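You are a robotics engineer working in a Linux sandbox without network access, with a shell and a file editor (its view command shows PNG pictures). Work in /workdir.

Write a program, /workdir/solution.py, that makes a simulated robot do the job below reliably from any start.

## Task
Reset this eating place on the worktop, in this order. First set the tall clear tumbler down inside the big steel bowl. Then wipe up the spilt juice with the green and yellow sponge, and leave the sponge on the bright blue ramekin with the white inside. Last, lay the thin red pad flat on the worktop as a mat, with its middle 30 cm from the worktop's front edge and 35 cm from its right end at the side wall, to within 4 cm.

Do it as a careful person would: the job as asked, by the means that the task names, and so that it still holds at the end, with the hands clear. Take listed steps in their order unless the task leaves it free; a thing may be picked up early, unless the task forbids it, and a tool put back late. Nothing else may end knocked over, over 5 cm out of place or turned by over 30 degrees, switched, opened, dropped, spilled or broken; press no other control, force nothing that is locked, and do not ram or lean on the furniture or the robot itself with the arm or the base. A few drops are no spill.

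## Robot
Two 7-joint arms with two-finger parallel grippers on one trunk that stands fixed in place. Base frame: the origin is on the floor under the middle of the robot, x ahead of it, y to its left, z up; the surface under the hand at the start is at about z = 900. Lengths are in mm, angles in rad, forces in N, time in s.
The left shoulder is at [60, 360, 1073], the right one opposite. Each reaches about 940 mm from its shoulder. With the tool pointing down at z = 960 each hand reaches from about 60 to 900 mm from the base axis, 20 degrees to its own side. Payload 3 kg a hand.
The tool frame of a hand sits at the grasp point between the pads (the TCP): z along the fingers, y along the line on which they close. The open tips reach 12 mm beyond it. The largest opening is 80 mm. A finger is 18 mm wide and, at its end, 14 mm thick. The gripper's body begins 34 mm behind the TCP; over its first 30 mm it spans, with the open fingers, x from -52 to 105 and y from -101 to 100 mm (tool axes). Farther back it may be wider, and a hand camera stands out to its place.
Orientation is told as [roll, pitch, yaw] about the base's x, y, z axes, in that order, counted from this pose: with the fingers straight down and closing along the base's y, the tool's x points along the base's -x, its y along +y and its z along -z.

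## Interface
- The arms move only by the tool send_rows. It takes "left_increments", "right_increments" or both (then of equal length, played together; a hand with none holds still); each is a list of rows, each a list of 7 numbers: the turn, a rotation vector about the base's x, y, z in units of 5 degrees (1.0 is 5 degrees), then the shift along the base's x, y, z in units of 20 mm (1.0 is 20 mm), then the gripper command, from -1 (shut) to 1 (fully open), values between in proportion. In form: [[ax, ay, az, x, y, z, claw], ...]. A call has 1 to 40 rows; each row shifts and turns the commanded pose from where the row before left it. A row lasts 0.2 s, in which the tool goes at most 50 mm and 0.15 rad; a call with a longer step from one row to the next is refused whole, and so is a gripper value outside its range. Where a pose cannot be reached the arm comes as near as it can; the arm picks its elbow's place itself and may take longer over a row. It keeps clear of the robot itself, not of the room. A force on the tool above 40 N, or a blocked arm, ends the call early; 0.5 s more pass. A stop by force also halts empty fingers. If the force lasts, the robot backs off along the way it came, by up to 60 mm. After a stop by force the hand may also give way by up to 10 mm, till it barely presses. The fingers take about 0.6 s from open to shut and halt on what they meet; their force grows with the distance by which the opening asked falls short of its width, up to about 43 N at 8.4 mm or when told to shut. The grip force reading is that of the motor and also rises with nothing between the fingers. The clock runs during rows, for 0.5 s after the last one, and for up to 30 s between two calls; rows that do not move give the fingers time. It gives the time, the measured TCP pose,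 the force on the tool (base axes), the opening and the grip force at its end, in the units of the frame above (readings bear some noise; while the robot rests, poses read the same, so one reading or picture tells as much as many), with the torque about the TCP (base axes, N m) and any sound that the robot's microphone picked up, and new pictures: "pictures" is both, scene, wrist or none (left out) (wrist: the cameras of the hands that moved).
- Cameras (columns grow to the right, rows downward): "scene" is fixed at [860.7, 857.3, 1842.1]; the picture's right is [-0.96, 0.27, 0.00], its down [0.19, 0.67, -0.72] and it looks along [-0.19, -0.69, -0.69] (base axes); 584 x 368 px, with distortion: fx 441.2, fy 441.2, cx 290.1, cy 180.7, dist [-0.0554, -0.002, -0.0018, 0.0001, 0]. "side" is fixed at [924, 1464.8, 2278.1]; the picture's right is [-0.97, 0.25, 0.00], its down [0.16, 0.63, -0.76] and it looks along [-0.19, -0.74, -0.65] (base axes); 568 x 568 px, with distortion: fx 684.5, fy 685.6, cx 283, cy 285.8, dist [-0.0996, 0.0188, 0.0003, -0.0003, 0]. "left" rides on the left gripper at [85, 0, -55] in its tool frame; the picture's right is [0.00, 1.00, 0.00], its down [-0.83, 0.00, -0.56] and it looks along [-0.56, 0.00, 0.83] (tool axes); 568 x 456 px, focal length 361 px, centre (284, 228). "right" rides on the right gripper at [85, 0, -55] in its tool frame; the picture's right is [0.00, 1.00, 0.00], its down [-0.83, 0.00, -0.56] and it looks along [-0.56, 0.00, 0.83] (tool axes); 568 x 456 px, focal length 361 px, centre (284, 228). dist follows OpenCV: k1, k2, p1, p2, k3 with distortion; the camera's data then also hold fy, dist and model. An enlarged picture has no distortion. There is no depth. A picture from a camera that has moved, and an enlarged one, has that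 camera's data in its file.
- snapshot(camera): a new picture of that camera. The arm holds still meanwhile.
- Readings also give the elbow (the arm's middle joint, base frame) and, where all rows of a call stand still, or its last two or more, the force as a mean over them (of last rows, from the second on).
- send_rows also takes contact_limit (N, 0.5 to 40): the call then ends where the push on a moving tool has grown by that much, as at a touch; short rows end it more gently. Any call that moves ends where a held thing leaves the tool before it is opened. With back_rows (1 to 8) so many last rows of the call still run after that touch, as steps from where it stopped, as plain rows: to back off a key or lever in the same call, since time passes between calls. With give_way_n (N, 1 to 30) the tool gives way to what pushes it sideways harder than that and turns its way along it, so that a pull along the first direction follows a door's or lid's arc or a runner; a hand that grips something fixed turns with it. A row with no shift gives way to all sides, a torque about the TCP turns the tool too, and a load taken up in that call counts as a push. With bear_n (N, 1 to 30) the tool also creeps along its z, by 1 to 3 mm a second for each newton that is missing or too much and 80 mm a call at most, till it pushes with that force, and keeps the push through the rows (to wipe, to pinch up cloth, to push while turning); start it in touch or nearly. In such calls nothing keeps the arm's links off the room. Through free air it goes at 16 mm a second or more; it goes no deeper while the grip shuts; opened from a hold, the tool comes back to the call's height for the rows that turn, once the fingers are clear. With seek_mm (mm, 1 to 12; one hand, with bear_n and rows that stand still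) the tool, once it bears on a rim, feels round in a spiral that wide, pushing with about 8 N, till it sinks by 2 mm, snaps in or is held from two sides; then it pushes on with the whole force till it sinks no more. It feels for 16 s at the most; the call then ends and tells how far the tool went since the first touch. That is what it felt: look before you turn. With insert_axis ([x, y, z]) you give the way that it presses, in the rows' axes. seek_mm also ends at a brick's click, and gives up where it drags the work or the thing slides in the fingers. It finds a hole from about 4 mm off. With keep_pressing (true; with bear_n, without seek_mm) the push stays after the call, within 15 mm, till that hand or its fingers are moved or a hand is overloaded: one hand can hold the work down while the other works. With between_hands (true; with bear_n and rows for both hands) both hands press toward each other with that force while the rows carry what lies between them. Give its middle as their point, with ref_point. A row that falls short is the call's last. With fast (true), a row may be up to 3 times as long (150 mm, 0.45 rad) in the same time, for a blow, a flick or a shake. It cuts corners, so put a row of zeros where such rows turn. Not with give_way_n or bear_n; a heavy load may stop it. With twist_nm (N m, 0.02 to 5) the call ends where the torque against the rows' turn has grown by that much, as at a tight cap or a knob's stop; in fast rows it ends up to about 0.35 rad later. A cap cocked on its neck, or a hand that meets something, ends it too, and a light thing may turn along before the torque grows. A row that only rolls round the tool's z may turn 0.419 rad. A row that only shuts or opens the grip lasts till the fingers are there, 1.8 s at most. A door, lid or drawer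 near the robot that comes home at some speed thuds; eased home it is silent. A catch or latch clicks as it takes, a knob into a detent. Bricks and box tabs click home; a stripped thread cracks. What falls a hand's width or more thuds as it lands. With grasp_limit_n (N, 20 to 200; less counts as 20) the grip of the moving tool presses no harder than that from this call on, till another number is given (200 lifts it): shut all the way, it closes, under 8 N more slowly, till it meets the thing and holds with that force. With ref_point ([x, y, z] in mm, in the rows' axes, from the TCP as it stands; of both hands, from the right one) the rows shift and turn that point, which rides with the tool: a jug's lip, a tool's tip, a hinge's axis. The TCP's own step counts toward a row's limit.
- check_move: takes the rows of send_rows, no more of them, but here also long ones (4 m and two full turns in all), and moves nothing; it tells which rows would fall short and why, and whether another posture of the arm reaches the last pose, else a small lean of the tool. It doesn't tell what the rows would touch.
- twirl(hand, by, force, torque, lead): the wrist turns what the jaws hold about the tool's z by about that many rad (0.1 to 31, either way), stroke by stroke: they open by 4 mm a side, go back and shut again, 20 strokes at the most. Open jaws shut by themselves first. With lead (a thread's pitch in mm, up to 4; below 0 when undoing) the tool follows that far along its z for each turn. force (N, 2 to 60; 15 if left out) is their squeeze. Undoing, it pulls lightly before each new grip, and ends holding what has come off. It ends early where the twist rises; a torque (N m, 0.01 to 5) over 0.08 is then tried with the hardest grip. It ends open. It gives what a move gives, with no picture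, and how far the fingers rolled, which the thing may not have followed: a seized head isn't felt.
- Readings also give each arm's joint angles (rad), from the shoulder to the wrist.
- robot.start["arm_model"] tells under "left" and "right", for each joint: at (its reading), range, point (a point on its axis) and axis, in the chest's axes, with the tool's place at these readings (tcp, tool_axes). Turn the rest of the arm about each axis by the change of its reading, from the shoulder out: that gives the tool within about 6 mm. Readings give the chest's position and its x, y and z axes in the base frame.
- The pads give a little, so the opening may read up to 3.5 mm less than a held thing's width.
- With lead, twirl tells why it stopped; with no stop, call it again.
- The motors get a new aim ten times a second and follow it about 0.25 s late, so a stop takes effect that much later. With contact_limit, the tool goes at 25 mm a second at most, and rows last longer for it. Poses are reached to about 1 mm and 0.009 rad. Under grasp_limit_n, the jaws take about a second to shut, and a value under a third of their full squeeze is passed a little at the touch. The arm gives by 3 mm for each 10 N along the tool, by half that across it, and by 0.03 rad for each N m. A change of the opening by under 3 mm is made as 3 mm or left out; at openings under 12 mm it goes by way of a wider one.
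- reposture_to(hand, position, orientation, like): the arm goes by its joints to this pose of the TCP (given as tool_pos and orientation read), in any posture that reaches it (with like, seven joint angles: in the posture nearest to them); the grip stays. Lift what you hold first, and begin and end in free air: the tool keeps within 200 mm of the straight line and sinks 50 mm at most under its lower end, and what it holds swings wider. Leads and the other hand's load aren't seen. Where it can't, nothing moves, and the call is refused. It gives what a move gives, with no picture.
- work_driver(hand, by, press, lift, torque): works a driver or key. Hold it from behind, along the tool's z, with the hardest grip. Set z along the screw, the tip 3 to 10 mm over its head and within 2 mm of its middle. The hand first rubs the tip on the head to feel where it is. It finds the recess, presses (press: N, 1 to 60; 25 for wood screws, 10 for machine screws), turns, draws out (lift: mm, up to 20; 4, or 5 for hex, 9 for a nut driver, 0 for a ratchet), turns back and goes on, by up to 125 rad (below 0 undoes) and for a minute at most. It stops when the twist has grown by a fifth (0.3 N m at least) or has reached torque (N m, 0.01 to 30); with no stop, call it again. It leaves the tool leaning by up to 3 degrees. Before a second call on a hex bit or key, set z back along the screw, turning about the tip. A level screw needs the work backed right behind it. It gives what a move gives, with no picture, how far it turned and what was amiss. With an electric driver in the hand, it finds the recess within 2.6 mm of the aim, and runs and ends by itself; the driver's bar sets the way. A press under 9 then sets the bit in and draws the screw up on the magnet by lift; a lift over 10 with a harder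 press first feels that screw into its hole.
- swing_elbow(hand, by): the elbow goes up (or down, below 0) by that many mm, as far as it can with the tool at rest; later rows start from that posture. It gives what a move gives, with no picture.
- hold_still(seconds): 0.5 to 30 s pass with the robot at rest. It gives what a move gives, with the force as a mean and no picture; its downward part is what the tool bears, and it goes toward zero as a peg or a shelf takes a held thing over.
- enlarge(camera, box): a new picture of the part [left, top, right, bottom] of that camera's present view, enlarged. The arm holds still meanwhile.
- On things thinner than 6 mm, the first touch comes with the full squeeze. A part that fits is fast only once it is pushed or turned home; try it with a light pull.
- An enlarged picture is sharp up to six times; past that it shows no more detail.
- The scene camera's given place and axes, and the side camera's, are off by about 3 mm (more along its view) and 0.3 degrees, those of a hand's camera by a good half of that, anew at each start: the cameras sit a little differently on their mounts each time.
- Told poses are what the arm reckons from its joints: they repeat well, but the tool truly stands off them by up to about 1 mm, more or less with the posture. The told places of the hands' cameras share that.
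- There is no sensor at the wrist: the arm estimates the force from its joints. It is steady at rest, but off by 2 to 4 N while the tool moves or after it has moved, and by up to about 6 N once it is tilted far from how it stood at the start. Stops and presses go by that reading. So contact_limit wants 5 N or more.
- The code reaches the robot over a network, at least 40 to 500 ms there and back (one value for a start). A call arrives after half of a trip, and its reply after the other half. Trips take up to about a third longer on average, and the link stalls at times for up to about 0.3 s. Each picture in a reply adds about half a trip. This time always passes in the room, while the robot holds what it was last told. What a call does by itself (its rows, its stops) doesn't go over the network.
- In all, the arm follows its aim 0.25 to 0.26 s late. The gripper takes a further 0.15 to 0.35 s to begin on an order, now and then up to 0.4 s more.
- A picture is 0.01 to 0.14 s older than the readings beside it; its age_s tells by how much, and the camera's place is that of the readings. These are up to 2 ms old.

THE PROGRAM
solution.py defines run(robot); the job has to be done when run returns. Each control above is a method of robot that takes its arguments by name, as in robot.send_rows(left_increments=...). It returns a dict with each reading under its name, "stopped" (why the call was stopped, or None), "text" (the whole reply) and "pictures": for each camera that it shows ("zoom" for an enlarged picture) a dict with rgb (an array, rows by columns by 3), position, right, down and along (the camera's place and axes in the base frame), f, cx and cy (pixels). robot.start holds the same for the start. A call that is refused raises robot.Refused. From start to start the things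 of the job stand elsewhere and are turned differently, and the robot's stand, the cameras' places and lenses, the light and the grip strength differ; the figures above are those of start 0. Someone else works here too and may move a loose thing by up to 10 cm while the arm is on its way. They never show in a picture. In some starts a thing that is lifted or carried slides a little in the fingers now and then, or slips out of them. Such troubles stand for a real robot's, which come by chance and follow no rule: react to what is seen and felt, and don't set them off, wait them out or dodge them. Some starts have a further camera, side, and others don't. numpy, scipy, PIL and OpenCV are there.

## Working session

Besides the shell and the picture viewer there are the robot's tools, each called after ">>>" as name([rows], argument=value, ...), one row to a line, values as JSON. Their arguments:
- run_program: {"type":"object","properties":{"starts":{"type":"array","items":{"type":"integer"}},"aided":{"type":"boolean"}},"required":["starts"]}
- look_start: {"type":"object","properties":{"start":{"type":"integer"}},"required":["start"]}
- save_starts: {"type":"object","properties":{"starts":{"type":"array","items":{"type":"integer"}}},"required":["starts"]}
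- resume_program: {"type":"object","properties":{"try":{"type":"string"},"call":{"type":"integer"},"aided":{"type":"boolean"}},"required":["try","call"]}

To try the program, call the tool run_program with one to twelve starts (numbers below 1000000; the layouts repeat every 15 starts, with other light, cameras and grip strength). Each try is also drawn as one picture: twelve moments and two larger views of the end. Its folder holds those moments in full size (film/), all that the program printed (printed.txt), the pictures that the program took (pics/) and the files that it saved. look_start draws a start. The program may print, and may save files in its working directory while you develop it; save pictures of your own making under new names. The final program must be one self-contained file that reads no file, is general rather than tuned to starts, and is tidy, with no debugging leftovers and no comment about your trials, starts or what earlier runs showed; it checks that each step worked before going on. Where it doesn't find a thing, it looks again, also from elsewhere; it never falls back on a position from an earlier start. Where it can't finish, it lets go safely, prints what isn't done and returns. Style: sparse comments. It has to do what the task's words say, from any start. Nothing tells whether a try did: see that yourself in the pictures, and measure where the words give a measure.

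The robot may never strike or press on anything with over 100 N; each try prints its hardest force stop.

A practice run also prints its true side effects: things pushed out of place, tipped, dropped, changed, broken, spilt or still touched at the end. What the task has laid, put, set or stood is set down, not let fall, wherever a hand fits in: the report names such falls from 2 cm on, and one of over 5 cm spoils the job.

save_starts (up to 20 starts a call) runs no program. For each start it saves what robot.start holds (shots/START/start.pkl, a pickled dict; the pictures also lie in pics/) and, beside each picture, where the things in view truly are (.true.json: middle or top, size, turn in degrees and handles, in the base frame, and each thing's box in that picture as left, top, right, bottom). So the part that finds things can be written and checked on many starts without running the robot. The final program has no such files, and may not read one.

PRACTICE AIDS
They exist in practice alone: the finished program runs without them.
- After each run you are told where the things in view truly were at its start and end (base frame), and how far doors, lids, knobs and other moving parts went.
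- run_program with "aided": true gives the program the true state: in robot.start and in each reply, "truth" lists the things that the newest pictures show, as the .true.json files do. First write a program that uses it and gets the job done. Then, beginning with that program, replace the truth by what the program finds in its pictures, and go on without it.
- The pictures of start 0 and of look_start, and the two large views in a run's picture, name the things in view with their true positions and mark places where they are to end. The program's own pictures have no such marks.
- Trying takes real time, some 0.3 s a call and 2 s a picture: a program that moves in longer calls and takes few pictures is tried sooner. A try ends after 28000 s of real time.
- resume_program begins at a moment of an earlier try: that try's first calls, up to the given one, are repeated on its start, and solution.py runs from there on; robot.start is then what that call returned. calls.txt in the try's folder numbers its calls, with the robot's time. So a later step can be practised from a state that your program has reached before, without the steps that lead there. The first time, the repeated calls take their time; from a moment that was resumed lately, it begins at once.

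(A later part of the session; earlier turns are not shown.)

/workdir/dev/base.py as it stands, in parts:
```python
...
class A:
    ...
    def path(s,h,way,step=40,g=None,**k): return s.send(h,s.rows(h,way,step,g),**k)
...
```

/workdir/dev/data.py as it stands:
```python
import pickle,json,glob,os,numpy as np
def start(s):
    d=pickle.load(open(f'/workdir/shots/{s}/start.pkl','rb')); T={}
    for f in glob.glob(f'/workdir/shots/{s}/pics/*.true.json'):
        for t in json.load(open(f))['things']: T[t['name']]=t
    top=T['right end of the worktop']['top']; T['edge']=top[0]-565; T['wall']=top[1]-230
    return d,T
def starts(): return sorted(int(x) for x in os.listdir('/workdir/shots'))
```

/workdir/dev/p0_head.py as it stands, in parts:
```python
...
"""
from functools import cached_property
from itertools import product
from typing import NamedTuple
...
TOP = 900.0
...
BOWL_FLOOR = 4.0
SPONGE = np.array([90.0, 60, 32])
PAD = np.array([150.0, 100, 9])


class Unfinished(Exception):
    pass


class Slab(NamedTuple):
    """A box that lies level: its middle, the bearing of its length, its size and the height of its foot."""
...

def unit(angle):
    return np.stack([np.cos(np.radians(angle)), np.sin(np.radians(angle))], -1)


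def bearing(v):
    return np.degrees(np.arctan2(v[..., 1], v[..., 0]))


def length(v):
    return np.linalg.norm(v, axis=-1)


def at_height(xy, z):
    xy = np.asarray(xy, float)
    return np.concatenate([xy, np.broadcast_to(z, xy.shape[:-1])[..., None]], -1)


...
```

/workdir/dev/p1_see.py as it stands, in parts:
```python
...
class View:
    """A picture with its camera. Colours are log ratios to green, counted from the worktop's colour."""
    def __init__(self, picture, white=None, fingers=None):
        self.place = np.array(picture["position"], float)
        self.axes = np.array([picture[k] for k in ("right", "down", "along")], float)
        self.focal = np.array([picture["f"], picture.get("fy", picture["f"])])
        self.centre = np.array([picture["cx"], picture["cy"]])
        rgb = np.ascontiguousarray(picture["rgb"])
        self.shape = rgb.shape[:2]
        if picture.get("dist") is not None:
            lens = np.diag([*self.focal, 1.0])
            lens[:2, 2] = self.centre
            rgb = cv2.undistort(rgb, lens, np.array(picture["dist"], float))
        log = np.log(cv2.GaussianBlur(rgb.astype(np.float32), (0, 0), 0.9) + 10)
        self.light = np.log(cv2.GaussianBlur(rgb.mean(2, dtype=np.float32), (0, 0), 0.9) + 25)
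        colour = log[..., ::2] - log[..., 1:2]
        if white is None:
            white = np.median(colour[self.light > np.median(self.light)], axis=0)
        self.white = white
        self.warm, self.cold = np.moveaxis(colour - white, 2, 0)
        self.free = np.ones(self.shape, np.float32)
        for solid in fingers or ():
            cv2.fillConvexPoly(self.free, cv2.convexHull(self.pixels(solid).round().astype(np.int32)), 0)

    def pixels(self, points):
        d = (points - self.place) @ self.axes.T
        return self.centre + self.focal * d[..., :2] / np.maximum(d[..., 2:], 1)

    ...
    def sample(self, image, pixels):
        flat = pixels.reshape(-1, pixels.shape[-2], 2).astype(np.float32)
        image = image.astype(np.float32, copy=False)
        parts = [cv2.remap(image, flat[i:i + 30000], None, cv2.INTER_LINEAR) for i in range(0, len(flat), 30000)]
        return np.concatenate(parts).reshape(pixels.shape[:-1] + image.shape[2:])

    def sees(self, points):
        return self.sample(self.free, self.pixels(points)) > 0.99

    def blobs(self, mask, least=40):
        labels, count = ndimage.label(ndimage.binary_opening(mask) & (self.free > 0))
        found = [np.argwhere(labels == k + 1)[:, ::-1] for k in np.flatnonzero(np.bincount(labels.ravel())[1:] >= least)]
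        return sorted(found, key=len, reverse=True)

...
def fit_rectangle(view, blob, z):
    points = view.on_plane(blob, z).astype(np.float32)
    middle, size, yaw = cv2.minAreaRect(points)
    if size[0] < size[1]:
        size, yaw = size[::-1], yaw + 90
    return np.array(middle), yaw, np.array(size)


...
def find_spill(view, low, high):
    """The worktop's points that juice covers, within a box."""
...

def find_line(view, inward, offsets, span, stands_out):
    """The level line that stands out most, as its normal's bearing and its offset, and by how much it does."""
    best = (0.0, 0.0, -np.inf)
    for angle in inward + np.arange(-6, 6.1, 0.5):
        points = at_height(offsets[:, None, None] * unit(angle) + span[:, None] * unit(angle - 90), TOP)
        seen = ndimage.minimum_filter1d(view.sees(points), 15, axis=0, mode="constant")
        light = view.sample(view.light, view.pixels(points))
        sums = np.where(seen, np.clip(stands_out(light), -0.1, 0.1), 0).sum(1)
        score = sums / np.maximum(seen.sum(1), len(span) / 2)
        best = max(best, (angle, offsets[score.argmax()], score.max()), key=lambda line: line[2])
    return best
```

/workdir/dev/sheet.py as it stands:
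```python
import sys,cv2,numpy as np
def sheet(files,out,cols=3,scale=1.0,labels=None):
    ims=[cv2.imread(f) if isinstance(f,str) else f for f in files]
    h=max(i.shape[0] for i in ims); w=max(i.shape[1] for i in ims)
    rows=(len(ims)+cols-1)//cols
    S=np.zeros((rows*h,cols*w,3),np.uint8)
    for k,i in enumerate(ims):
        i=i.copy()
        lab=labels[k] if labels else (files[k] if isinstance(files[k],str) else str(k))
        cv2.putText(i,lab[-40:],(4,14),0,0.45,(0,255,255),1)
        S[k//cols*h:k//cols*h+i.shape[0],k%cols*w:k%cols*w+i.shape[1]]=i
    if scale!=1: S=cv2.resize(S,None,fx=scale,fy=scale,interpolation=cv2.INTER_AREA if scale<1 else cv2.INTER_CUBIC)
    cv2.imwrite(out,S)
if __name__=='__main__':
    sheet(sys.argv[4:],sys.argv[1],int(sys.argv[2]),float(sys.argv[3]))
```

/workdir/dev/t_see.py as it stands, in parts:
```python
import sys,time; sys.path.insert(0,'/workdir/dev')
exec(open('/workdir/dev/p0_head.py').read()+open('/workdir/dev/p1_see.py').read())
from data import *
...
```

```bash
cd /workdir && python3 - <<'E'
s=open('dev/p1_see.py').read()
s=s[:s.index('def find_line')]
s+='''def find_line(view, inward, offsets, span, contrast):
    """The innermost strong line on the worktop, as its normal's bearing and its offset along that normal."""
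    angles = inward + np.arange(-6, 6.1, 0.5)
    scores = []
    for angle in angles:
        points = at_height(offsets[:, None, None] * unit(angle) + span[:, None] * unit(angle + 90), TOP)
        seen = ndimage.minimum_filter1d(view.sees(points), 17, axis=0, mode="constant")
        strength = np.tanh(contrast(view.sample(view.light, view.pixels(points))))
        scores.append((strength * seen).sum(1) / np.maximum(seen.sum(1), len(span) / 2))
    scores = np.array(scores)
    best = scores.max(0)
    lines = np.flatnonzero((best == ndimage.maximum_filter1d(best, 25)) & (best > max(0.35, 0.75 * best.max())))
    return (angles[scores[:, lines[-1]].argmax()], offsets[lines[-1]]) if len(lines) else None


def find_worktop(view):
    def step(light):
        return (np.roll(light, -3, 0) - np.roll(light, 3, 0)) / 0.3

    def crease(light):
        return (np.minimum(np.roll(light, -8, 0), np.roll(light, 8, 0)) - light) / 0.15

    front = find_line(view, 0, np.arange(250, 700, 2.0), np.arange(-480, 0, 6.0), step)
    wall = front and find_line(view, 90, np.arange(-850, -400, 2.0), -front[1] - np.arange(20, 420, 6.0), crease)
    return wall and Worktop(unit(np.array([front[0], wall[0]])), np.array([front[1], wall[1]]))


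def find_sponge(view, foot=TOP):
    for blob in view.blobs(view.green, 150):
        xy, yaw, size = fit_rectangle(view, blob, foot + SPONGE[2] - 3)
        if np.abs(size - SPONGE[:2]).max() < 12:
            return Slab(xy, yaw, SPONGE, foot)
    return None
'''
open('dev/p1_see.py','w').write(s)
s=open('dev/p0_head.py').read()
s=s.replace('''def unit(angle):''','''class Worktop(NamedTuple):
    """The front edge and the side wall, as inward normals and offsets."""
    normals: np.ndarray
    offsets: np.ndarray

    def inset(self, points):
        return np.asarray(points)[..., :2] @ self.normals.T - self.offsets

    def place(self, from_front, from_wall):
        return np.linalg.solve(self.normals, self.offsets + [from_front, from_wall])


def unit(angle):''',1)
open('dev/p0_head.py','w').write(s)
E
cat > dev/t_line.py <<'E'
import sys,time,glob,pickle; sys.path.insert(0,'/workdir/dev')
exec(open('/workdir/dev/p0_head.py').read()+open('/workdir/dev/p1_see.py').read())
from data import *
np.set_printoptions(suppress=True,precision=1,linewidth=250)
def sp(v,T):
    s=find_sponge(v); t=T['sponge']
    if s is None: return None
    c=np.array(t['corners'])[:,:2]; e=[c[1]-c[0],c[2]-c[1]]; yaw=bearing(max(e,key=length))
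    b=v.blobs(v.green,150)[0]
    return s.xy-t['centre'][:2], round((s.yaw-yaw+90)%180-90), fit_rectangle(v,b,929)[2]
for f in sorted(glob.glob('/workdir/runs/007_*/v[12].pkl')):
    p=pickle.load(open(f,'rb')); v=View(p); T=p['truth']; top=T['right end of the worktop']['top']; e,w=top[0]-565,top[1]-230
    t=time.time(); W=find_worktop(v); t=time.time()-t
    print(f[-20:],W and (W.place(300,350)-[e+300,w+350],bearing(W.normals)),round(t,2),sp(v,T),[(len(b)*4,b.mean(0)-[e+210,w+368]) for b in find_spill(v,[e,w],[e+500,w+600])][:4])
for s in starts():
    d,T=start(s); v=View(d['pictures']['right']); W=find_worktop(v); e,w=T['edge'],T['wall']
    print(s,W and (W.place(300,350)-[e+300,w+350],bearing(W.normals)),sp(v,T),sp(View(d['pictures']['left']),T),[(len(b)*4,b.mean(0)-[e+210,w+368]) for b in find_spill(v,[e,w],[e+500,w+600])][:3])
E
python3 dev/t_line.py | sed 's/array//g'
```

```text
ns/007_start1/v1.pkl (([-1.3,  2. ]), ([-1., 90.])) 0.09 (([-1.6, -0.2]), 0, ([96.7, 63.9])) [(6052, ([12.1,  0.9]))]
ns/007_start1/v2.pkl None 0.08 (([-1.5, -1.1]), 0, ([95.9, 64.1])) [(6460, ([10.6,  0.3]))]
s/007_start13/v1.pkl (([0.8, 7. ]), ([-1. , 90.5])) 0.08 (([-0.3,  0.9]), 0, ([95.1, 64.5])) [(6132, ([13.6,  2.5]))]
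s/007_start13/v2.pkl None 0.08 (([-0.4,  0.2]), 0, ([94.4, 63.6])) [(6116, ([13.5,  1.8]))]
ns/007_start2/v1.pkl (([ 0.3, -2.6]), ([-0.5, 89.5])) 0.09 (([-0.9, -2.5]), 0, ([94.5, 63.2])) [(5848, ([11. , -1.9]))]
ns/007_start2/v2.pkl None 0.07 (([-1.8, -3.5]), -1, ([94.8, 63.9])) [(5972, ([10.8, -3.2]))]
s/007_start21/v1.pkl (([3.8, 6. ]), ([-1., 90.])) 0.08 (([2.2, 0.9]), 0, ([94.9, 63.9])) [(6256, ([15.9,  2.9]))]
s/007_start21/v2.pkl None 0.08 (([2.3, 0.2]), 0, ([94.9, 64.8])) [(6692, ([15.5,  2.2]))]
s/007_start26/v1.pkl (([ 0.6, -0.1]), ([-1., 88.])) 0.07 (([-0.9, -5. ]), 0, ([94. , 62.5])) [(5916, ([10.8, -1.9]))]
s/007_start26/v2.pkl None 0.07 (([-1.1, -3.1]), -1, ([93. , 63.4])) [(5984, ([10.9, -0.5]))]
ns/007_start9/v1.pkl (([-1.6,  2.1]), ([ 1. , 90.5])) 0.07 (([-1.6, -0.2]), 0, ([95.1, 65. ])) [(5968, ([11.3,  0.3]))]
ns/007_start9/v2.pkl None 0.07 (([-1.9, -1.7]), 0, ([95.1, 65. ])) [(6440, ([10.6, -0.9]))]
0 None None (([3.9, 1.4]), 0, ([83.2, 64.9])) [(5912, ([10.8,  2.7]))]
1 None (([-1.6,  0.2]), 0, ([96.3, 65. ])) (([ 0.8, -1.6]), 0, ([94.8, 64.1])) [(6112, ([11.7,  1.4]))]
2 None None (([ 2.5, -1.7]), 0, ([95.1, 65.6])) [(6012, ([ 9.7, -0.4]))]
3 None None None [(5904, ([9.9, 4. ]))]
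4 None None (([-2.2, -0.5]), 0, ([94.5, 64.9])) [(5908, ([11.4,  0.3]))]
5 (([-0. , 12.2]), ([-0.5, 91. ])) (([-3. ,  2.7]), 0, ([94.5, 64.6])) (([ 1. , -0.5]), 0, ([93.9, 65.3])) [(5964, ([11.5,  6. ]))]
6 None (([ 0.8, -4. ]), 0, ([94.7, 63.7])) (([ 0.6, -0.2]), 0, ([93.5, 64.2])) [(6076, ([14.6, -1.4]))]
7 (([1.2, 6.5]), ([-1.5, 90.5])) (([-0.5,  2. ]), -1, ([97.3, 65.8])) (([-0.8, -2. ]), 0, ([95.5, 64.3])) [(6328, ([13.7,  3.6]))]
8 None (([ 0.5, -0.9]), -1, ([93.2, 65.9])) (([-0.4, -1.4]), 0, ([93.6, 64.4])) [(6184, ([13.7,  1.5]))]
9 None (([-1.8, -0.4]), 0, ([95.4, 65.3])) None [(5916, ([10.5,  0.3]))]
10 None None (([-2.3,  0.1]), 0, ([95.4, 64.5])) [(6152, ([13.8,  3.3]))]
11 (([-1.7,  5. ]), ([-0.5, 90.5])) (([-2.5,  0.2]), 0, ([97.6, 64. ])) (([-1.3, -0.3]), 0, ([94.8, 64.4])) [(5964, ([10.3,  1.4]))]
12 None None (([ 1.4, -0.9]), 0, ([95. , 64.7])) [(5656, ([ 9.8, -2.8]))]
13 (([2.3, 4. ]), ([-0.5, 90. ])) (([-1.5,  1.2]), 0, ([96.8, 64.5])) (([-0.2, -1.7]), 0, ([94.4, 65.1])) [(6308, ([12.9,  2.9]))]
14 (([3.2, 7. ]), ([-1.5, 90.5])) (([1.1, 1.5]), 1, ([98.1, 64.4])) (([-1.7, -2.7]), 1, ([94.9, 65.7])) [(6184, ([14.1,  3.1]))]
15 None (([ 0.6, -1.2]), 0, ([96.3, 60.5])) (([-1.3, -1.8]), 1, ([94.5, 65.2])) [(5952, ([10.4,  1.1]))]
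16 None (([2. , 4.4]), 0, ([97.1, 64.9])) (([1.8, 3.5]), 0, ([94.1, 64.1])) [(6228, ([15.4,  6.1]))]
17 (([2.3, 4.6]), ([-0.5, 90.5])) (([-2.2, -2. ]), 0, ([95.2, 63.5])) None [(5796, ([9.7, 0.7]))]
18 None None None [(5912, ([9.3, 4.2]))]
19 None (([ 1.1, -1.3]), 0, ([94.8, 65.4])) (([ 0.5, -1.2]), 0, ([95.8, 64.5])) [(5984, ([12.7,  0.6]))]
20 None (([-0.3, -6.6]), -1, ([95.7, 55. ])) (([ 0.2, -4. ]), 0, ([94.5, 65.7])) [(5976, ([10.1,  0.1]))]
21 (([231.6,   4. ]), ([-4.5, 90. ])) (([2.1, 0.6]), 0, ([95.8, 64. ])) (([-1.1, -0.5]), 0, ([94.4, 65.4])) [(6244, ([15.9,  2.9]))]
22 (([0.7, 2. ]), ([-1., 90.])) None (([ 2.3, -0.8]), 0, ([95.7, 64.9])) [(6176, ([14. ,  2.7]))]
23 None None (([ 0.2, -1.3]), 0, ([93.6, 63.2])) [(6180, ([9.9, 0.7]))]
24 None None (([-0.2, -2.5]), 0, ([95.5, 65.1])) [(5984, ([14.1, -0.1]))]
25 None (([-6.2,  2.5]), 0, ([95.7, 67.5])) (([ 0.4, -0.8]), 0, ([95.1, 64.4])) [(6364, ([8.4, 2.9]))]
26 (([-3.7,  2.1]), ([-0.5, 89. ])) (([-1.6, -5.5]), 0, ([95.1, 63.4])) (([1.4, 6.4]), 0, ([81.4, 64.7])) [(5916, ([ 9.6, -1.7]))]
27 (([-0.7,  4.1]), ([-3.5, 90.5])) (([0.4, 0.6]), 1, ([94.8, 66.4])) (([ 0.1, -2.4]), 0, ([95.2, 64.9])) [(5832, ([12.4,  1.2]))]
28 (([3.7, 6. ]), ([ 0.5, 90. ])) (([-0.2,  0.4]), 0, ([95.5, 63.8])) (([ 0.1, -2. ]), 0, ([94.9, 65.2])) [(6236, ([12.7,  3.2]))]
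29 (([-5.2,  6.9]), ([-1. , 90.5])) (([-4.7,  3.8]), 2, ([100.2,  64.9])) (([-1.5, -0.9]), 1, ([93.9, 64.9])) [(6172, ([8.3, 3.8]))]
30 None None (([-0. , -1.4]), 0, ([93.4, 64.4])) [(5892, ([9.7, 2.8]))]
31 None None (([-1.8, -1.2]), 0, ([95.2, 64. ])) [(6240, ([11.1,  1.5]))]
32 None None (([-0.4, -4.4]), 0, ([96. , 66.2])) [(5836, ([11.1,  1.5]))]
33 None (([ 0.6, -0.9]), 0, ([94.6, 65.8])) (([-0.1, -2.9]), -1, ([95.5, 65.5])) [(5824, ([12.2,  1.2]))]
34 (([-1.3,  2.5]), ([-1. , 90.5])) (([-3.8, -3.9]), 0, ([93.5, 65.4])) (([ 0. , -1.4]), 0, ([95.5, 64.5])) [(5832, ([ 7.9, -2. ]))]
35 None (([-0.5, -0.2]), 0, ([96.5, 64.6])) (([ 0.8, -0.6]), -1, ([93.6, 65.9])) [(6276, ([13.6,  2.2]))]
36 (([230.7,   3.6]), ([-5.5, 88.5])) (([-1.4, -0.8]), 0, ([94.8, 64. ])) (([-2. , -3.3]), 0, ([92.8, 63.9])) [(6264, ([12.4,  1.8]))]
37 (([2.7, 6.6]), ([-1. , 90.5])) (([-0.1, -1.5]), -1, ([96. , 65.6])) (([1.1, 0.7]), -1, ([93.8, 64. ])) [(6000, ([13.5,  1. ]))]
38 (([161.7,   4. ]), ([-2., 90.])) None (([-7.5, -6.2]), -2, ([94.7, 59.2])) [(6156, ([13.,  2.]))]
39 (([-2. ,  6.1]), ([-2.5, 90.5])) (([ 0.5, -2.1]), 0, ([93.6, 64.5])) None [(5804, ([11.5,  0.3]))]
```

```bash
cd /workdir && python3 - <<'E'
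s=open('dev/p1_see.py').read()
s=s.replace("(best > max(0.35, 0.75 * best.max()))","(best > max(0.5, 0.75 * best.max()))")
s=s.replace("(np.roll(light, -3, 0) - np.roll(light, 3, 0)) / 0.3","(np.roll(light, -2, 0) - np.roll(light, 2, 0)) / 0.25")
s=s.replace("np.abs(size - SPONGE[:2]).max() < 12","np.abs(size - SPONGE[:2] - 4).max() < 6")
open('dev/p1_see.py','w').write(s)
E
python3 dev/t_line.py | sed 's/array//g' | cut -c1-60 | grep -v "^[0-9]* None"
python3 - <<'E'
import sys; sys.path.insert(0,'/workdir/dev')
from data import *
print({tuple(np.round(start(s)[0]['chest position'])) for s in starts()})
d,T=start(0); print(d.keys()); print(d['arm_model']['right'])
E
grep -n "check" /workdir/runs/*/calls.txt | head; grep -rn "fall short" /workdir/runs/*/printed.txt | head -5
```

```text
ns/007_start1/v1.pkl (([-1.7,  2. ]), ([-0.5, 90. ])) 0.09 (
ns/007_start1/v2.pkl None 0.1 (([-1.5, -1.1]), 0, ([95.9, 64
s/007_start13/v1.pkl (([0.3, 7. ]), ([-0.5, 90.5])) 0.1 (([-
s/007_start13/v2.pkl None 0.1 (([-0.4,  0.2]), 0, ([94.4, 63
ns/007_start2/v1.pkl (([-1.7, -2.5]), ([-0.5, 89.5])) 0.11 (
ns/007_start2/v2.pkl None 0.1 (([-1.8, -3.5]), -1, ([94.8, 6
s/007_start21/v1.pkl (([3.9, 6. ]), ([-0.5, 90. ])) 0.09 (([
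s/007_start21/v2.pkl None 0.09 (([2.3, 0.2]), 0, ([94.9, 64.
s/007_start26/v1.pkl None 0.1 (([-0.9, -5. ]), 0, ([94. , 62
s/007_start26/v2.pkl None 0.09 (([-1.1, -3.1]), -1, ([93. , 
ns/007_start9/v1.pkl (([ 0.2, -0. ]), ([ 0.5, 90. ])) 0.1 ((
ns/007_start9/v2.pkl None 0.1 (([-1.9, -1.7]), 0, ([95.1, 65
5 (([ 0. , 12.2]), ([ 0., 91.])) (([-3. ,  2.7]), 0, ([94.5,
7 (([0.7, 6.5]), ([-1. , 90.5])) (([-0.5,  2. ]), -1, ([97.3
11 (([-2.,  5.]), ([ 0. , 90.5])) (([-2.5,  0.2]), 0, ([97.6
13 (([0.3, 4. ]), ([-0.5, 90. ])) (([-1.5,  1.2]), 0, ([96.8
14 (([2.3, 7. ]), ([-0.5, 90.5])) (([1.1, 1.5]), 1, ([98.1, 
17 (([0.3, 4.5]), ([-0.5, 90.5])) (([-2.2, -2. ]), 0, ([95.2
22 (([0.3, 2. ]), ([-0.5, 90. ])) None (([ 2.3, -0.8]), 0, (
27 (([0.1, 4.1]), ([-2.5, 90.5])) (([0.4, 0.6]), 1, ([94.8, 
28 (([4., 6.]), ([ 0., 90.])) (([-0.2,  0.4]), 0, ([95.5, 63
29 (([-5.7,  6.9]), ([-0.5, 90.5])) None (([-1.5, -0.9]), 1,
34 (([-3.7,  3. ]), ([-0.5, 91. ])) (([-3.8, -3.9]), 0, ([93
37 (([2.3, 6.6]), ([-0.5, 90.5])) (([-0.1, -1.5]), -1, ([96.
39 (([-2.1,  6.1]), ([-2. , 90.5])) (([ 0.5, -2.1]), 0, ([93
{(np.float64(-0.0), np.float64(0.0), np.float64(1073.0))}
dict_keys(['stopped', 'text', 't', 'left_tool_pos', 'left_orientation', 'left_force', 'left_moment', 'left_gripper_width', 'left_finger_force', 'left_joint angles', 'left_elbow', 'right_tool_pos', 'right_orientation', 'right_force', 'right_moment', 'right_gripper_width', 'right_finger_force', 'right_joint angles', 'right_elbow', 'chest position', 'chest axes', 'pictures', 'arm_model'])
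{'at': [0.09669, -0.45536, 0.10297, 2.14536, 0.04625, 1.45019, 0.18378], 'range': [[-2.86234, 2.86234], [-1.72788, 1.72788], [-2.86234, 2.86234], [0.10472, 3.03687], [-2.86234, 2.86234], [-0.57596, 3.12414], [-3.64774, 2.07694]], 'point': [[60.0, -360.0, 0.0], [60.0, -360.0, 0.0], [-78.3, -373.4, 283.8], [-5.8, -357.9, 319.9], [378.1, -282.7, 355.3], [378.1, -282.7, 355.3], [464.5, -266.5, 248.3]], 'axis': [[0.0, 0.0, 1.0], [-0.0966, 0.9953, 0.0], [-0.4378, -0.0425, 0.8981], [-0.188, 0.9811, -0.0452], [0.976, 0.1815, -0.1208], [-0.1827, 0.9832, 0.0007], [-0.0005, 0.0006, -1.0]], 'slides': [False, False, False, False, False, False, False], 'tcp': [464.5, -266.5, 148.3], 'tool_axes': [[-1.0, 0.0, 0.0005], [0.0, 1.0, 0.0006], [-0.0005, 0.0006, -1.0]]}
/workdir/runs/002_start0/calls.txt:14:14 27.3 s check_move
/workdir/runs/002_start0/calls.txt:15:15 27.6 s check_move
/workdir/runs/002_start0/calls.txt:16:16 27.9 s check_move
/workdir/runs/002_start0/printed.txt:34:right hand would fall short: row 20, 21, 22, 23, 24, 25, 26, 27, 28, 29, 30 (row 20: the arm is stretched; short by 11.0 mm and 0.0 rad; no clear posture reaches the last pose from here)
/workdir/runs/002_start0/printed.txt:35:{'stopped': None, 'right hand would fall short': 'row 20, 21, 22, 23, 24, 25, 26, 27, 28, 29, 30 (row 20: the arm is stretched; short by 11.0 mm and 0.0 rad; no clear posture reaches the last pose from here)', 'truth': [{'name': 'cut glass tumbler', 'centre': [756.0, -277.0, 959.0], 'size': [70.0, 68.0, 118.0], 'yaw': 153.0, 'tilt': 0, 'foot_top_z': [900.0, 1018.0]}, {'name': 'steel mixing bowl', 'centre': [508.0, 276.0, 953.0], 'size': [221.0, 218.0, 106.0], 'yaw': -77.0, 'tilt': 0, 'foot_top_z': [900.0, 1006.0]}, {'name': 'sponge', 'centre': [571.0, 74.0, 916.0], 'corners': [[625.0, 73.0,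 903.0], [592.0, 124.0, 903.0], [517.0, 75.0, 917.0], [550.0, 24.0, 903.0]], 'top_z': 932.0}, {'name': 'ramekin', 'centre': [700.0, 20.0, 923.0], 'size': [90.0, 88.0, 46.0], 'yaw': -90.0, 'tilt': 0, 'foot_top_z': [900.0, 946.0]}, {'name': 'scouring pad', 'centre': [537.0, -334.0, 905.0], 'size': [150.0, 100.0, 9.0], 'yaw': 161.0, 'tilt': 0, 'foot_top_z': [900.0, 909.0]}, {'name': 'right end of the worktop', 'top': [965.0, -320.0, 900.0], 'size': [430.0, 610.0], 'yaw': -90.0}, {'name': 'oil bottle cap', 'centre': [820.0, 285.0, 1113.0], 'size': [34.0, 34.0, 16.0], 'yaw': -80.0, 'tilt': 0, 'foot_top_z': [1105.0, 1121.0]}], 'pictures': {}}
/workdir/runs/002_start0/printed.txt:37:right hand would fall short: row 25, 26, 27, 28, 29, 30 (row 25: the arm is stretched; short by 7.0 mm and 0.0 rad; no clear posture reaches the last pose from here)
/workdir/runs/002_start0/printed.txt:38:{'stopped': None, 'right hand would fall short': 'row 25, 26, 27, 28, 29, 30 (row 25: the arm is stretched; short by 7.0 mm and 0.0 rad; no clear posture reaches the last pose from here)', 'truth': [{'name': 'cut glass tumbler', 'centre': [756.0, -277.0, 959.0], 'size': [70.0, 68.0, 118.0], 'yaw': 153.0, 'tilt': 0, 'foot_top_z': [900.0, 1018.0]}, {'name': 'steel mixing bowl', 'centre': [508.0, 276.0, 953.0], 'size': [221.0, 218.0, 106.0], 'yaw': -77.0, 'tilt': 0, 'foot_top_z': [900.0, 1006.0]}, {'name': 'sponge', 'centre': [571.0, 74.0, 916.0], 'corners': [[625.0, 73.0, 903.0], [592.0, 124.0, 903.0], [517.0, 75.0, 917.0], [550.0, 24.0, 903.0]], 'top_z': 932.0}, {'name': 'ramekin', 'centre': [700.0, 20.0, 923.0], 'size': [90.0, 88.0, 46.0], 'yaw': -90.0, 'tilt': 0, 'foot_top_z': [900.0, 946.0]}, {'name': 'scouring pad', 'centre': [537.0, -334.0, 905.0], 'size': [150.0, 100.0, 9.0], 'yaw': 161.0, 'tilt':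 0, 'foot_top_z': [900.0, 909.0]}, {'name': 'right end of the worktop', 'top': [965.0, -320.0, 900.0], 'size': [430.0, 610.0], 'yaw': -90.0}, {'name': 'oil bottle cap', 'centre': [820.0, 285.0, 1113.0], 'size': [34.0, 34.0, 16.0], 'yaw': -80.0, 'tilt': 0, 'foot_top_z': [1105.0, 1121.0]}], 'pictures': {}}
/workdir/runs/002_start0/printed.txt:40:right hand would fall short: row 27, 28, 29, 30 (row 27: the arm is stretched; short by 15.0 mm and 0.0 rad; no clear posture reaches the last pose from here)
```

```bash
cd /workdir && sed -i 's|np.roll(light, 8, 0)) - light) / 0.15|np.roll(light, 8, 0)) - light) / 0.1|' dev/p1_see.py && cat > dev/p2_arm.py <<'E'


# ---------------------------------------------------------------- the arm

def tool_axes(pose):
    lean = Rotation.from_rotvec([pose[4], -pose[3], 0], degrees=True)
    return (lean * Rotation.from_euler("z", pose[5], degrees=True)).as_matrix() @ np.diag([-1.0, 1, -1])


def in_room(pose, points):
    return pose[:3] + points @ tool_axes(pose).T


def shifted(pose, shift):
    return pose + np.pad(np.asarray(shift, float), (0, 3))


def wound(yaw, xy):
    """The same yaw, within the turn that the wrist has when the hand is over xy."""
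    middle = bearing(np.asarray(xy) - SHOULDER[:2]) + 45
    return middle + (yaw - middle + 180) % 360 - 180


def stretch(pose):
    """The distance from shoulder to wrist."""
    along = tool_axes(pose)[:, 2]
    flange = pose[:3] - 207 * along - SHOULDER
    aside = flange - along * (flange @ along)
    return length(flange - 88 * aside / length(aside))


def in_reach(pose):
    return stretch(pose) < REACH and abs(pose[5] - bearing(pose[:2] - SHOULDER[:2]) - 45) < 150


def drawn_in(pose):
    while stretch(pose) > REACH - 5:
        pose = shifted(pose, at_height(-5 * unit(bearing(pose[:2] - SHOULDER[:2])), 0.0))
    return pose


def box_points(*sides, step=10):
    return np.array(list(product(*(np.linspace(a, b, int(abs(b - a) / step) + 2) for a, b in sides))))


@cache
def finger_parts(opening):
    """The two fingertips and then the two links behind them, in the tool's frame."""
    half = opening / 2
    tips = [box_points((-9, 9), (side * half, side * (half + 14)), (-7, 12), step=6) for side in (1, -1)]
    return tips + [box_points((-10, 10), (side * half, side * (half + 26)), (-34, -7)) for side in (1, -1)]


@cache
def hand_body():
    wrist = [at_height(r * unit(np.arange(0, 360, 20)), z) for r, z in ((90, -110), (90, -150), (60, -200), (60, -260))]
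    return np.concatenate([box_points((-20, 20), (-102, 102), (-34, -70), step=18),
                           box_points((-30, 30), (-102, 102), (-70, -112), step=25),
                           box_points((-52, -25), (-16, 16), (-45, -80), step=18),
                           box_points((76, 111), (-13, 13), (-48, -83), step=18), *wrist])


class Arm:
    def __init__(self, robot, side):
        self.robot, self.side = robot, side
        self.opening = OPEN
        self.white = View(robot.start["pictures"][side]).white
        self.note(robot.start)

    def note(self, reply):
        turn = Rotation.from_euler("xyz", reply[f"{self.side}_orientation"])
        along = turn.apply([0, 0, -1])
        lean = np.degrees(np.arctan2(length(along[:2]), -along[2])) * unit(bearing(along))
        yaw = bearing((Rotation.from_rotvec([-lean[1], lean[0], 0], degrees=True) * turn).apply([1, 0, 0]))
        place = reply[f"{self.side}_tool_pos"]
        self.pose = np.array([*place, *lean, wound(yaw, place[:2])])
        self.width = reply[f"{self.side}_gripper_width"]
        self.squeeze = reply[f"{self.side}_finger_force"]

    def rows(self, way, step, turn):
        poses = [self.pose]
        for goal in way:
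            change = goal - poses[-1]
            count = int(max(length(change[:3]) / step, (length(change[3:5]) + abs(change[5])) / turn)) + 1
            poses.extend(np.linspace(poses[-1], goal, count + 1)[1:])
        turns = [Rotation.from_matrix(tool_axes(b) @ tool_axes(a).T).as_rotvec(degrees=True) for a, b in pairwise(poses)]
        claw = np.full(len(turns), 2 * self.opening / OPEN - 1)
        return np.column_stack([np.array(turns) / 5, np.diff(poses, axis=0)[:, :3] / 20, claw]).tolist()

    def can_follow(self, way):
        reply = self.robot.check_move(**{f"{self.side}_increments": self.rows(way, 120, 30)})
        return not any("fall short" in key for key in reply)

    def send(self, rows, **options):
        """Plays the rows and tells why they were stopped, if they were."""
        for first in range(0, len(rows), 40):
            reply = self.robot.send_rows(**{f"{self.side}_increments": rows[first:first + 40]}, pictures="none", **options)
            self.note(reply)
            if reply["stopped"]:
                return reply["stopped"]
        return None

    def move(self, *way, step=40, **options):
        stopped = self.send(self.rows(way, step, 7.5), **options)
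        if stopped:
            raise Setback(stopped)

    def feel(self, goal, force=5):
        """Goes slowly towards the goal and tells whether it touched something on the way."""
        return self.send(self.rows([goal], 4, 2), contact_limit=force) is not None

    def grip(self, opening, **options):
        self.opening = opening
        self.send([[0, 0, 0, 0, 0, 0, 2 * opening / OPEN - 1]], **options)

    def view(self):
        reply = self.robot.snapshot(camera=self.side)
        self.note(reply)
        fingers = [in_room(self.pose, part * [1.3, 1.03, 1.2]) for part in finger_parts(round(self.width))]
        return View(reply["pictures"][self.side], self.white, fingers)
E
python3 - <<'E'
s=open('/workdir/dev/p0_head.py').read()
s=s.replace("from functools import cached_property\nfrom itertools import product","from functools import cache, cached_property\nfrom itertools import pairwise, product")
s=s.replace("SPONGE = np","SPONGE = np",1)
s=s.replace('''PAD = np.array([150.0, 100, 9])
''','''PAD = np.array([150.0, 100, 9])

SHOULDER = np.array([60.0, -360, 1073])
REACH = 708.0
OPEN = 80.0
CRUISE = TOP + 245
''')
s=s.replace('''class Unfinished(Exception):
    pass''','''class Setback(Exception):
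    pass''')
open('/workdir/dev/p0_head.py','w').write(s)
E
cat > dev/lib.py <<'E'
import sys,time,glob,pickle,os; sys.path.insert(0,'/workdir/dev')
exec(''.join(open(f).read() for f in sorted(glob.glob('/workdir/dev/p[0-9]_*.py'))))
from data import *
from sheet import sheet
np.set_printoptions(suppress=True,precision=1,linewidth=250)
def load(f,width=80):
    p=pickle.load(open(f,'rb')); side='left' if f.endswith('l.pkl') else 'right'
    pose=p['pose'][side]; width=p.get('width',width)
    v=View(p,p.get('white'),None if f.endswith('s.pkl') else [in_room(pose,q*[1.3,1.03,1.2]) for q in finger_parts(round(width))])
    return v,p
E
cat > dev/t_mask.py <<'E'
from lib import *
ims=[]
for f,w in [('runs/007_start26/v1.pkl',80),('runs/007_start1/v2.pkl',80),('runs/004_start0/t3.pkl',80),('runs/004_start0/t4.pkl',80),('runs/004_start0/t6.pkl',69),('runs/005_start8/d30.pkl',30)]:
    v,p=load('/workdir/'+f,w); im=p['rgb'][...,::-1].copy(); c,_=cv2.findContours((v.free<.5).astype(np.uint8),0,1); cv2.drawContours(im,c,-1,(0,0,255),1); ims.append(im)
sheet(ims,'/workdir/dev/a.png',3)
for f in sorted(glob.glob('/workdir/runs/007_*/v1.pkl')):
    v,p=load(f); T=p['truth']; top=T['right end of the worktop']['top']; e,w=top[0]-565,top[1]-230
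    W=find_worktop(v); print(W and (W.place(300,350)-[e+300,w+350],bearing(W.normals)))
E
cd dev && python3 t_mask.py
```

```text
(array([-1.7,  2. ]), array([-0.5, 90. ]))
(array([0.3, 4. ]), array([-0.5, 90. ]))
(array([-1.7, -2.5]), array([-0.5, 89.5]))
(array([3.9, 6. ]), array([-0.5, 90. ]))
(array([0.3, 5. ]), array([-0.5, 90.5]))
(array([ 0.2, -0. ]), array([ 0.5, 90. ]))
```

View /workdir/dev/a.png

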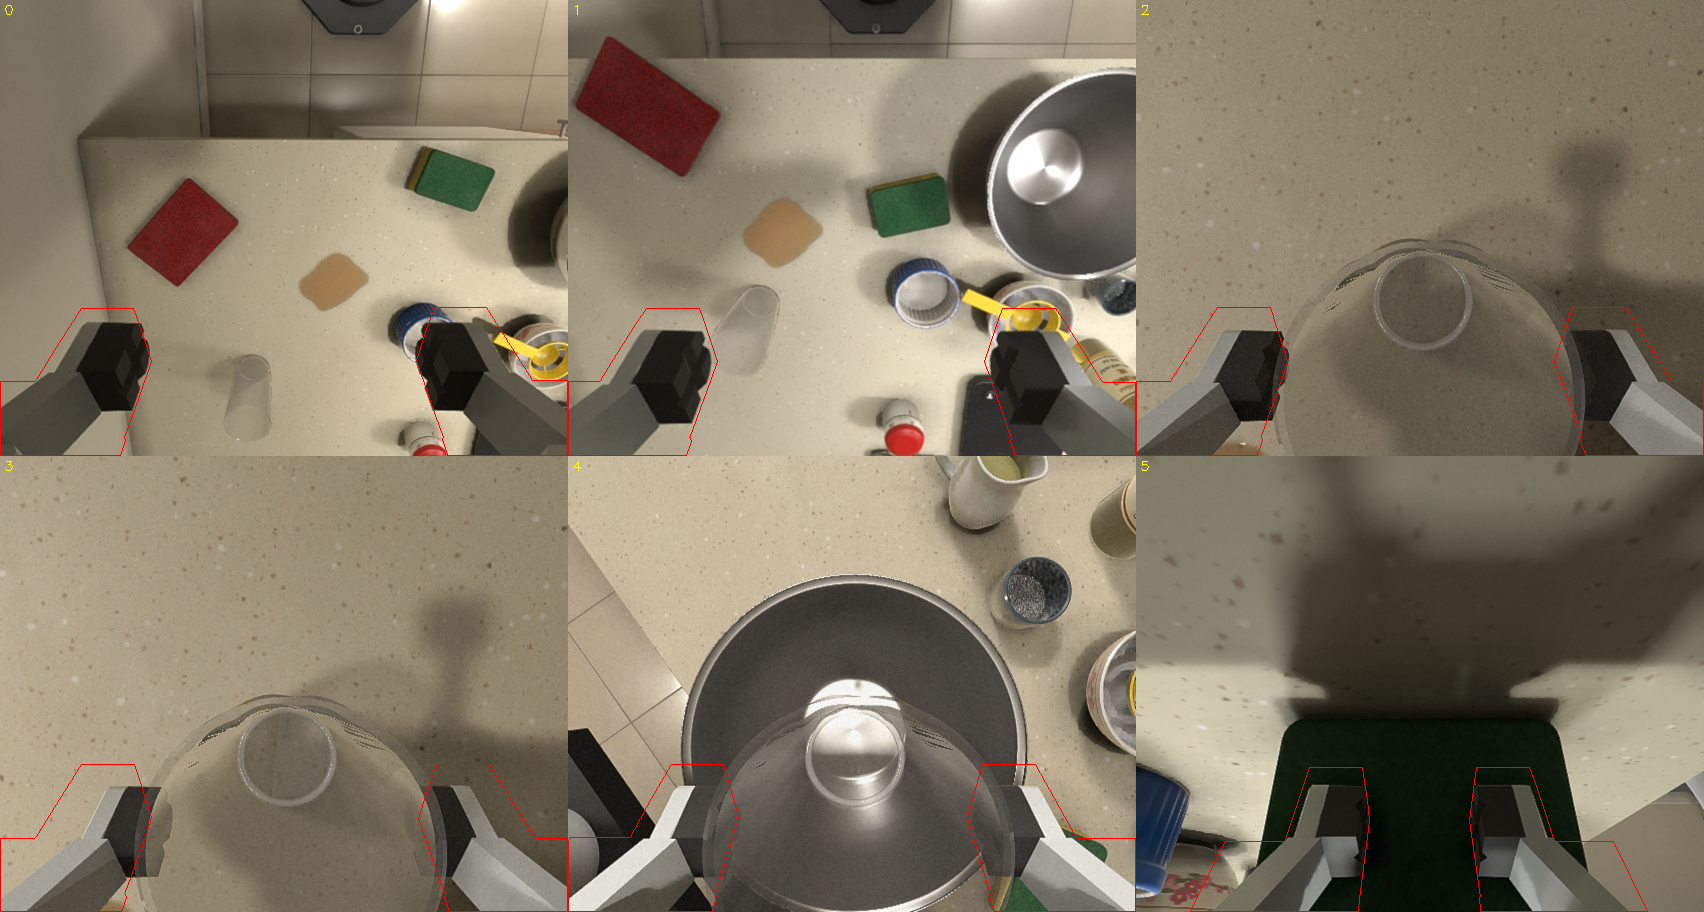

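```bash
cd /workdir && python3 - <<'E'
s=open('dev/p1_see.py').read()
s=s.replace('''.astype(np.int32)), 0)
''','''.astype(np.int32)), 0)
        self.free = cv2.erode(self.free, np.ones((11, 11)))
''')
open('dev/p1_see.py','w').write(s)
s=open('dev/p2_arm.py').read()
s=s.replace("in_room(self.pose, part * [1.3, 1.03, 1.2])","in_room(self.pose, part)")
open('dev/p2_arm.py','w').write(s)
s=open('dev/lib.py').read()
s=s.replace("q*[1.3,1.03,1.2]","q")
open('dev/lib.py','w').write(s)
E
cat > dev/t_grasp.py <<'E'
from lib import *
def gap_round(points, xy, profile):
    up = points[..., 2] - TOP
    out = length(points[..., :2] - xy) - np.interp(up, profile[:, 1], profile[:, 0])
    over = up - profile[-1, 1]
    return np.where((out > 0) & (over > 0), np.hypot(out, over), np.maximum(out, over))
def sponge_of(T):
    t=T['sponge']; c=np.array(t['corners'])[:,:2]; e=[c[1]-c[0],c[2]-c[1]]
    return Slab(np.array(t['centre'][:2]),bearing(max(e,key=length)),SPONGE)
def gap(pose,bowl,ram):
    F=in_room(pose,np.concatenate(finger_parts(76))); B=in_room(pose,hand_body()); P=np.concatenate([F,B])
    P=np.concatenate([P+[0,0,z] for z in(0,25,50,75)])
    return min(gap_round(P,bowl,BOWL).min(),gap_round(P,ram,RAMEKIN).min(),B[:,2].min()-TOP+5)
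if __name__=='__main__':
  for s in range(15):
    d,T=start(s); S=sponge_of(T); bowl=np.array(T['steel mixing bowl']['centre'][:2]); ram=np.array(T['ramekin']['centre'][:2])
    res=[]
    for flip,skew,off,lean in product((0,180),(0,-10,10,-20,20),(0,-12,12,-24,24),(0,-15,15,30,45)):
        yaw=wound(S.yaw+flip+skew,S.xy); pose=np.array([*(S.xy+off*unit(S.yaw+flip)),923,*(lean*unit(yaw+180)),yaw])
        if in_reach(pose): res.append((gap(pose,bowl,ram),flip,skew,off,lean))
    res=np.array(res)
    f=lambda m:res[m][res[m][:,0].argmax()]
    print(s,round(length(S.xy-bowl)),round(length(S.xy-ram)),'plain',f((res[:,2:]==0).all(1)),'mild',f((abs(res[:,2])<=10)&(abs(res[:,3])<=12)&(abs(res[:,4])<=15)),'mid',f((abs(res[:,3])<=12)&(abs(res[:,4])<=30)),'any',f(res[:,0]>-999))
E
cd dev && python3 t_grasp.py
```

```text
0 212 140 plain [-1.8  0.   0.   0.   0. ] mild [17.5  0.  10.  12.  15. ] mid [25.3  0.  10.  12.  30. ] any [33.1  0.  10.  24.  30. ]
1 182 126 plain [11.  0.  0.  0.  0.] mild [11.  0.  0.  0.  0.] mid [ 15.   0. -20. -12. -15.] any [ 17.6   0.  -20.  -24.  -15. ]
2 205 223 plain [ 27.7 180.    0.    0.    0. ] mild [ 45.6 180.    0.    0.  -15. ] mid [ 45.6 180.    0.    0.  -15. ] any [ 45.6 180.    0.    0.  -15. ]
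3 210 272 plain [-2.8  0.   0.   0.   0. ] mild [ 14.6 180.   10.  -12.  -15. ] mid [36.3  0.  20.  12.  30. ] any [41.  0. 20. 24. 30.]
4 226 215 plain [12.1  0.   0.   0.   0. ] mild [ 28.8   0.  -10.  -12.  -15. ] mid [ 41.2   0.  -20.  -12.  -15. ] any [ 48.7 180.  -20.   24.   15. ]
5 209 129 plain [-1.9  0.   0.   0.   0. ] mild [ 28.4 180.   10.  -12.  -15. ] mid [ 28.4 180.   10.  -12.  -15. ] any [ 38.6 180.   20.  -24.  -15. ]
6 224 164 plain [ 20.8 180.    0.    0.    0. ] mild [ 26. 180. -10. -12. -15.] mid [ 35. 180. -20. -12. -15.] any [ 41.4 180.  -20.  -24.  -15. ]
7 182 309 plain [18.9  0.   0.   0.   0. ] mild [ 41.5   0.  -10.  -12.  -15. ] mid [ 43.5   0.  -20.  -12.  -15. ] any [ 45.6   0.    0.  -24.  -15. ]
8 164 166 plain [-36.7   0.    0.    0.    0. ] mild [-33.4   0.  -10.  -12.  -15. ] mid [-18.6   0.   20.   12.   30. ] any [-6.1  0.  20.  24.  45. ]
9 339 252 plain [62.  0.  0.  0.  0.] mild [62.  0.  0.  0.  0.] mid [62.  0.  0.  0.  0.] any [62.  0.  0.  0.  0.]
10 190 182 plain [-1.  0.  0.  0.  0.] mild [ 31.4   0.  -10.    0.  -15. ] mid [ 32.9   0.  -20.    0.  -15. ] any [ 32.9   0.  -20.    0.  -15. ]
11 236 248 plain [ 44.9 180.    0.    0.    0. ] mild [ 56. 180. -10. -12.   0.] mid [ 56. 180. -10. -12.   0.] any [ 62. 180.   0. -24.   0.]
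12 219 217 plain [ 18. 180.   0.   0.   0.] mild [ 45.6   0.  -10.    0.  -15. ] mid [ 45.6   0.  -10.    0.  -15. ] any [ 54.3 180.    0.   24.   15. ]
13 230 335 plain [ 40.1 180.    0.    0.    0. ] mild [ 55.7   0.  -10.   12.   15. ] mid [ 55.7   0.  -10.   12.   15. ] any [ 56.4 180.    0.  -24.    0. ]
14 188 204 plain [ 13. 180.   0.   0.   0.] mild [ 45.6 180.   10.  -12.  -15. ] mid [ 45.6 180.   10.  -12.  -15. ] any [ 45.6 180.    0.  -24.  -15. ]
```

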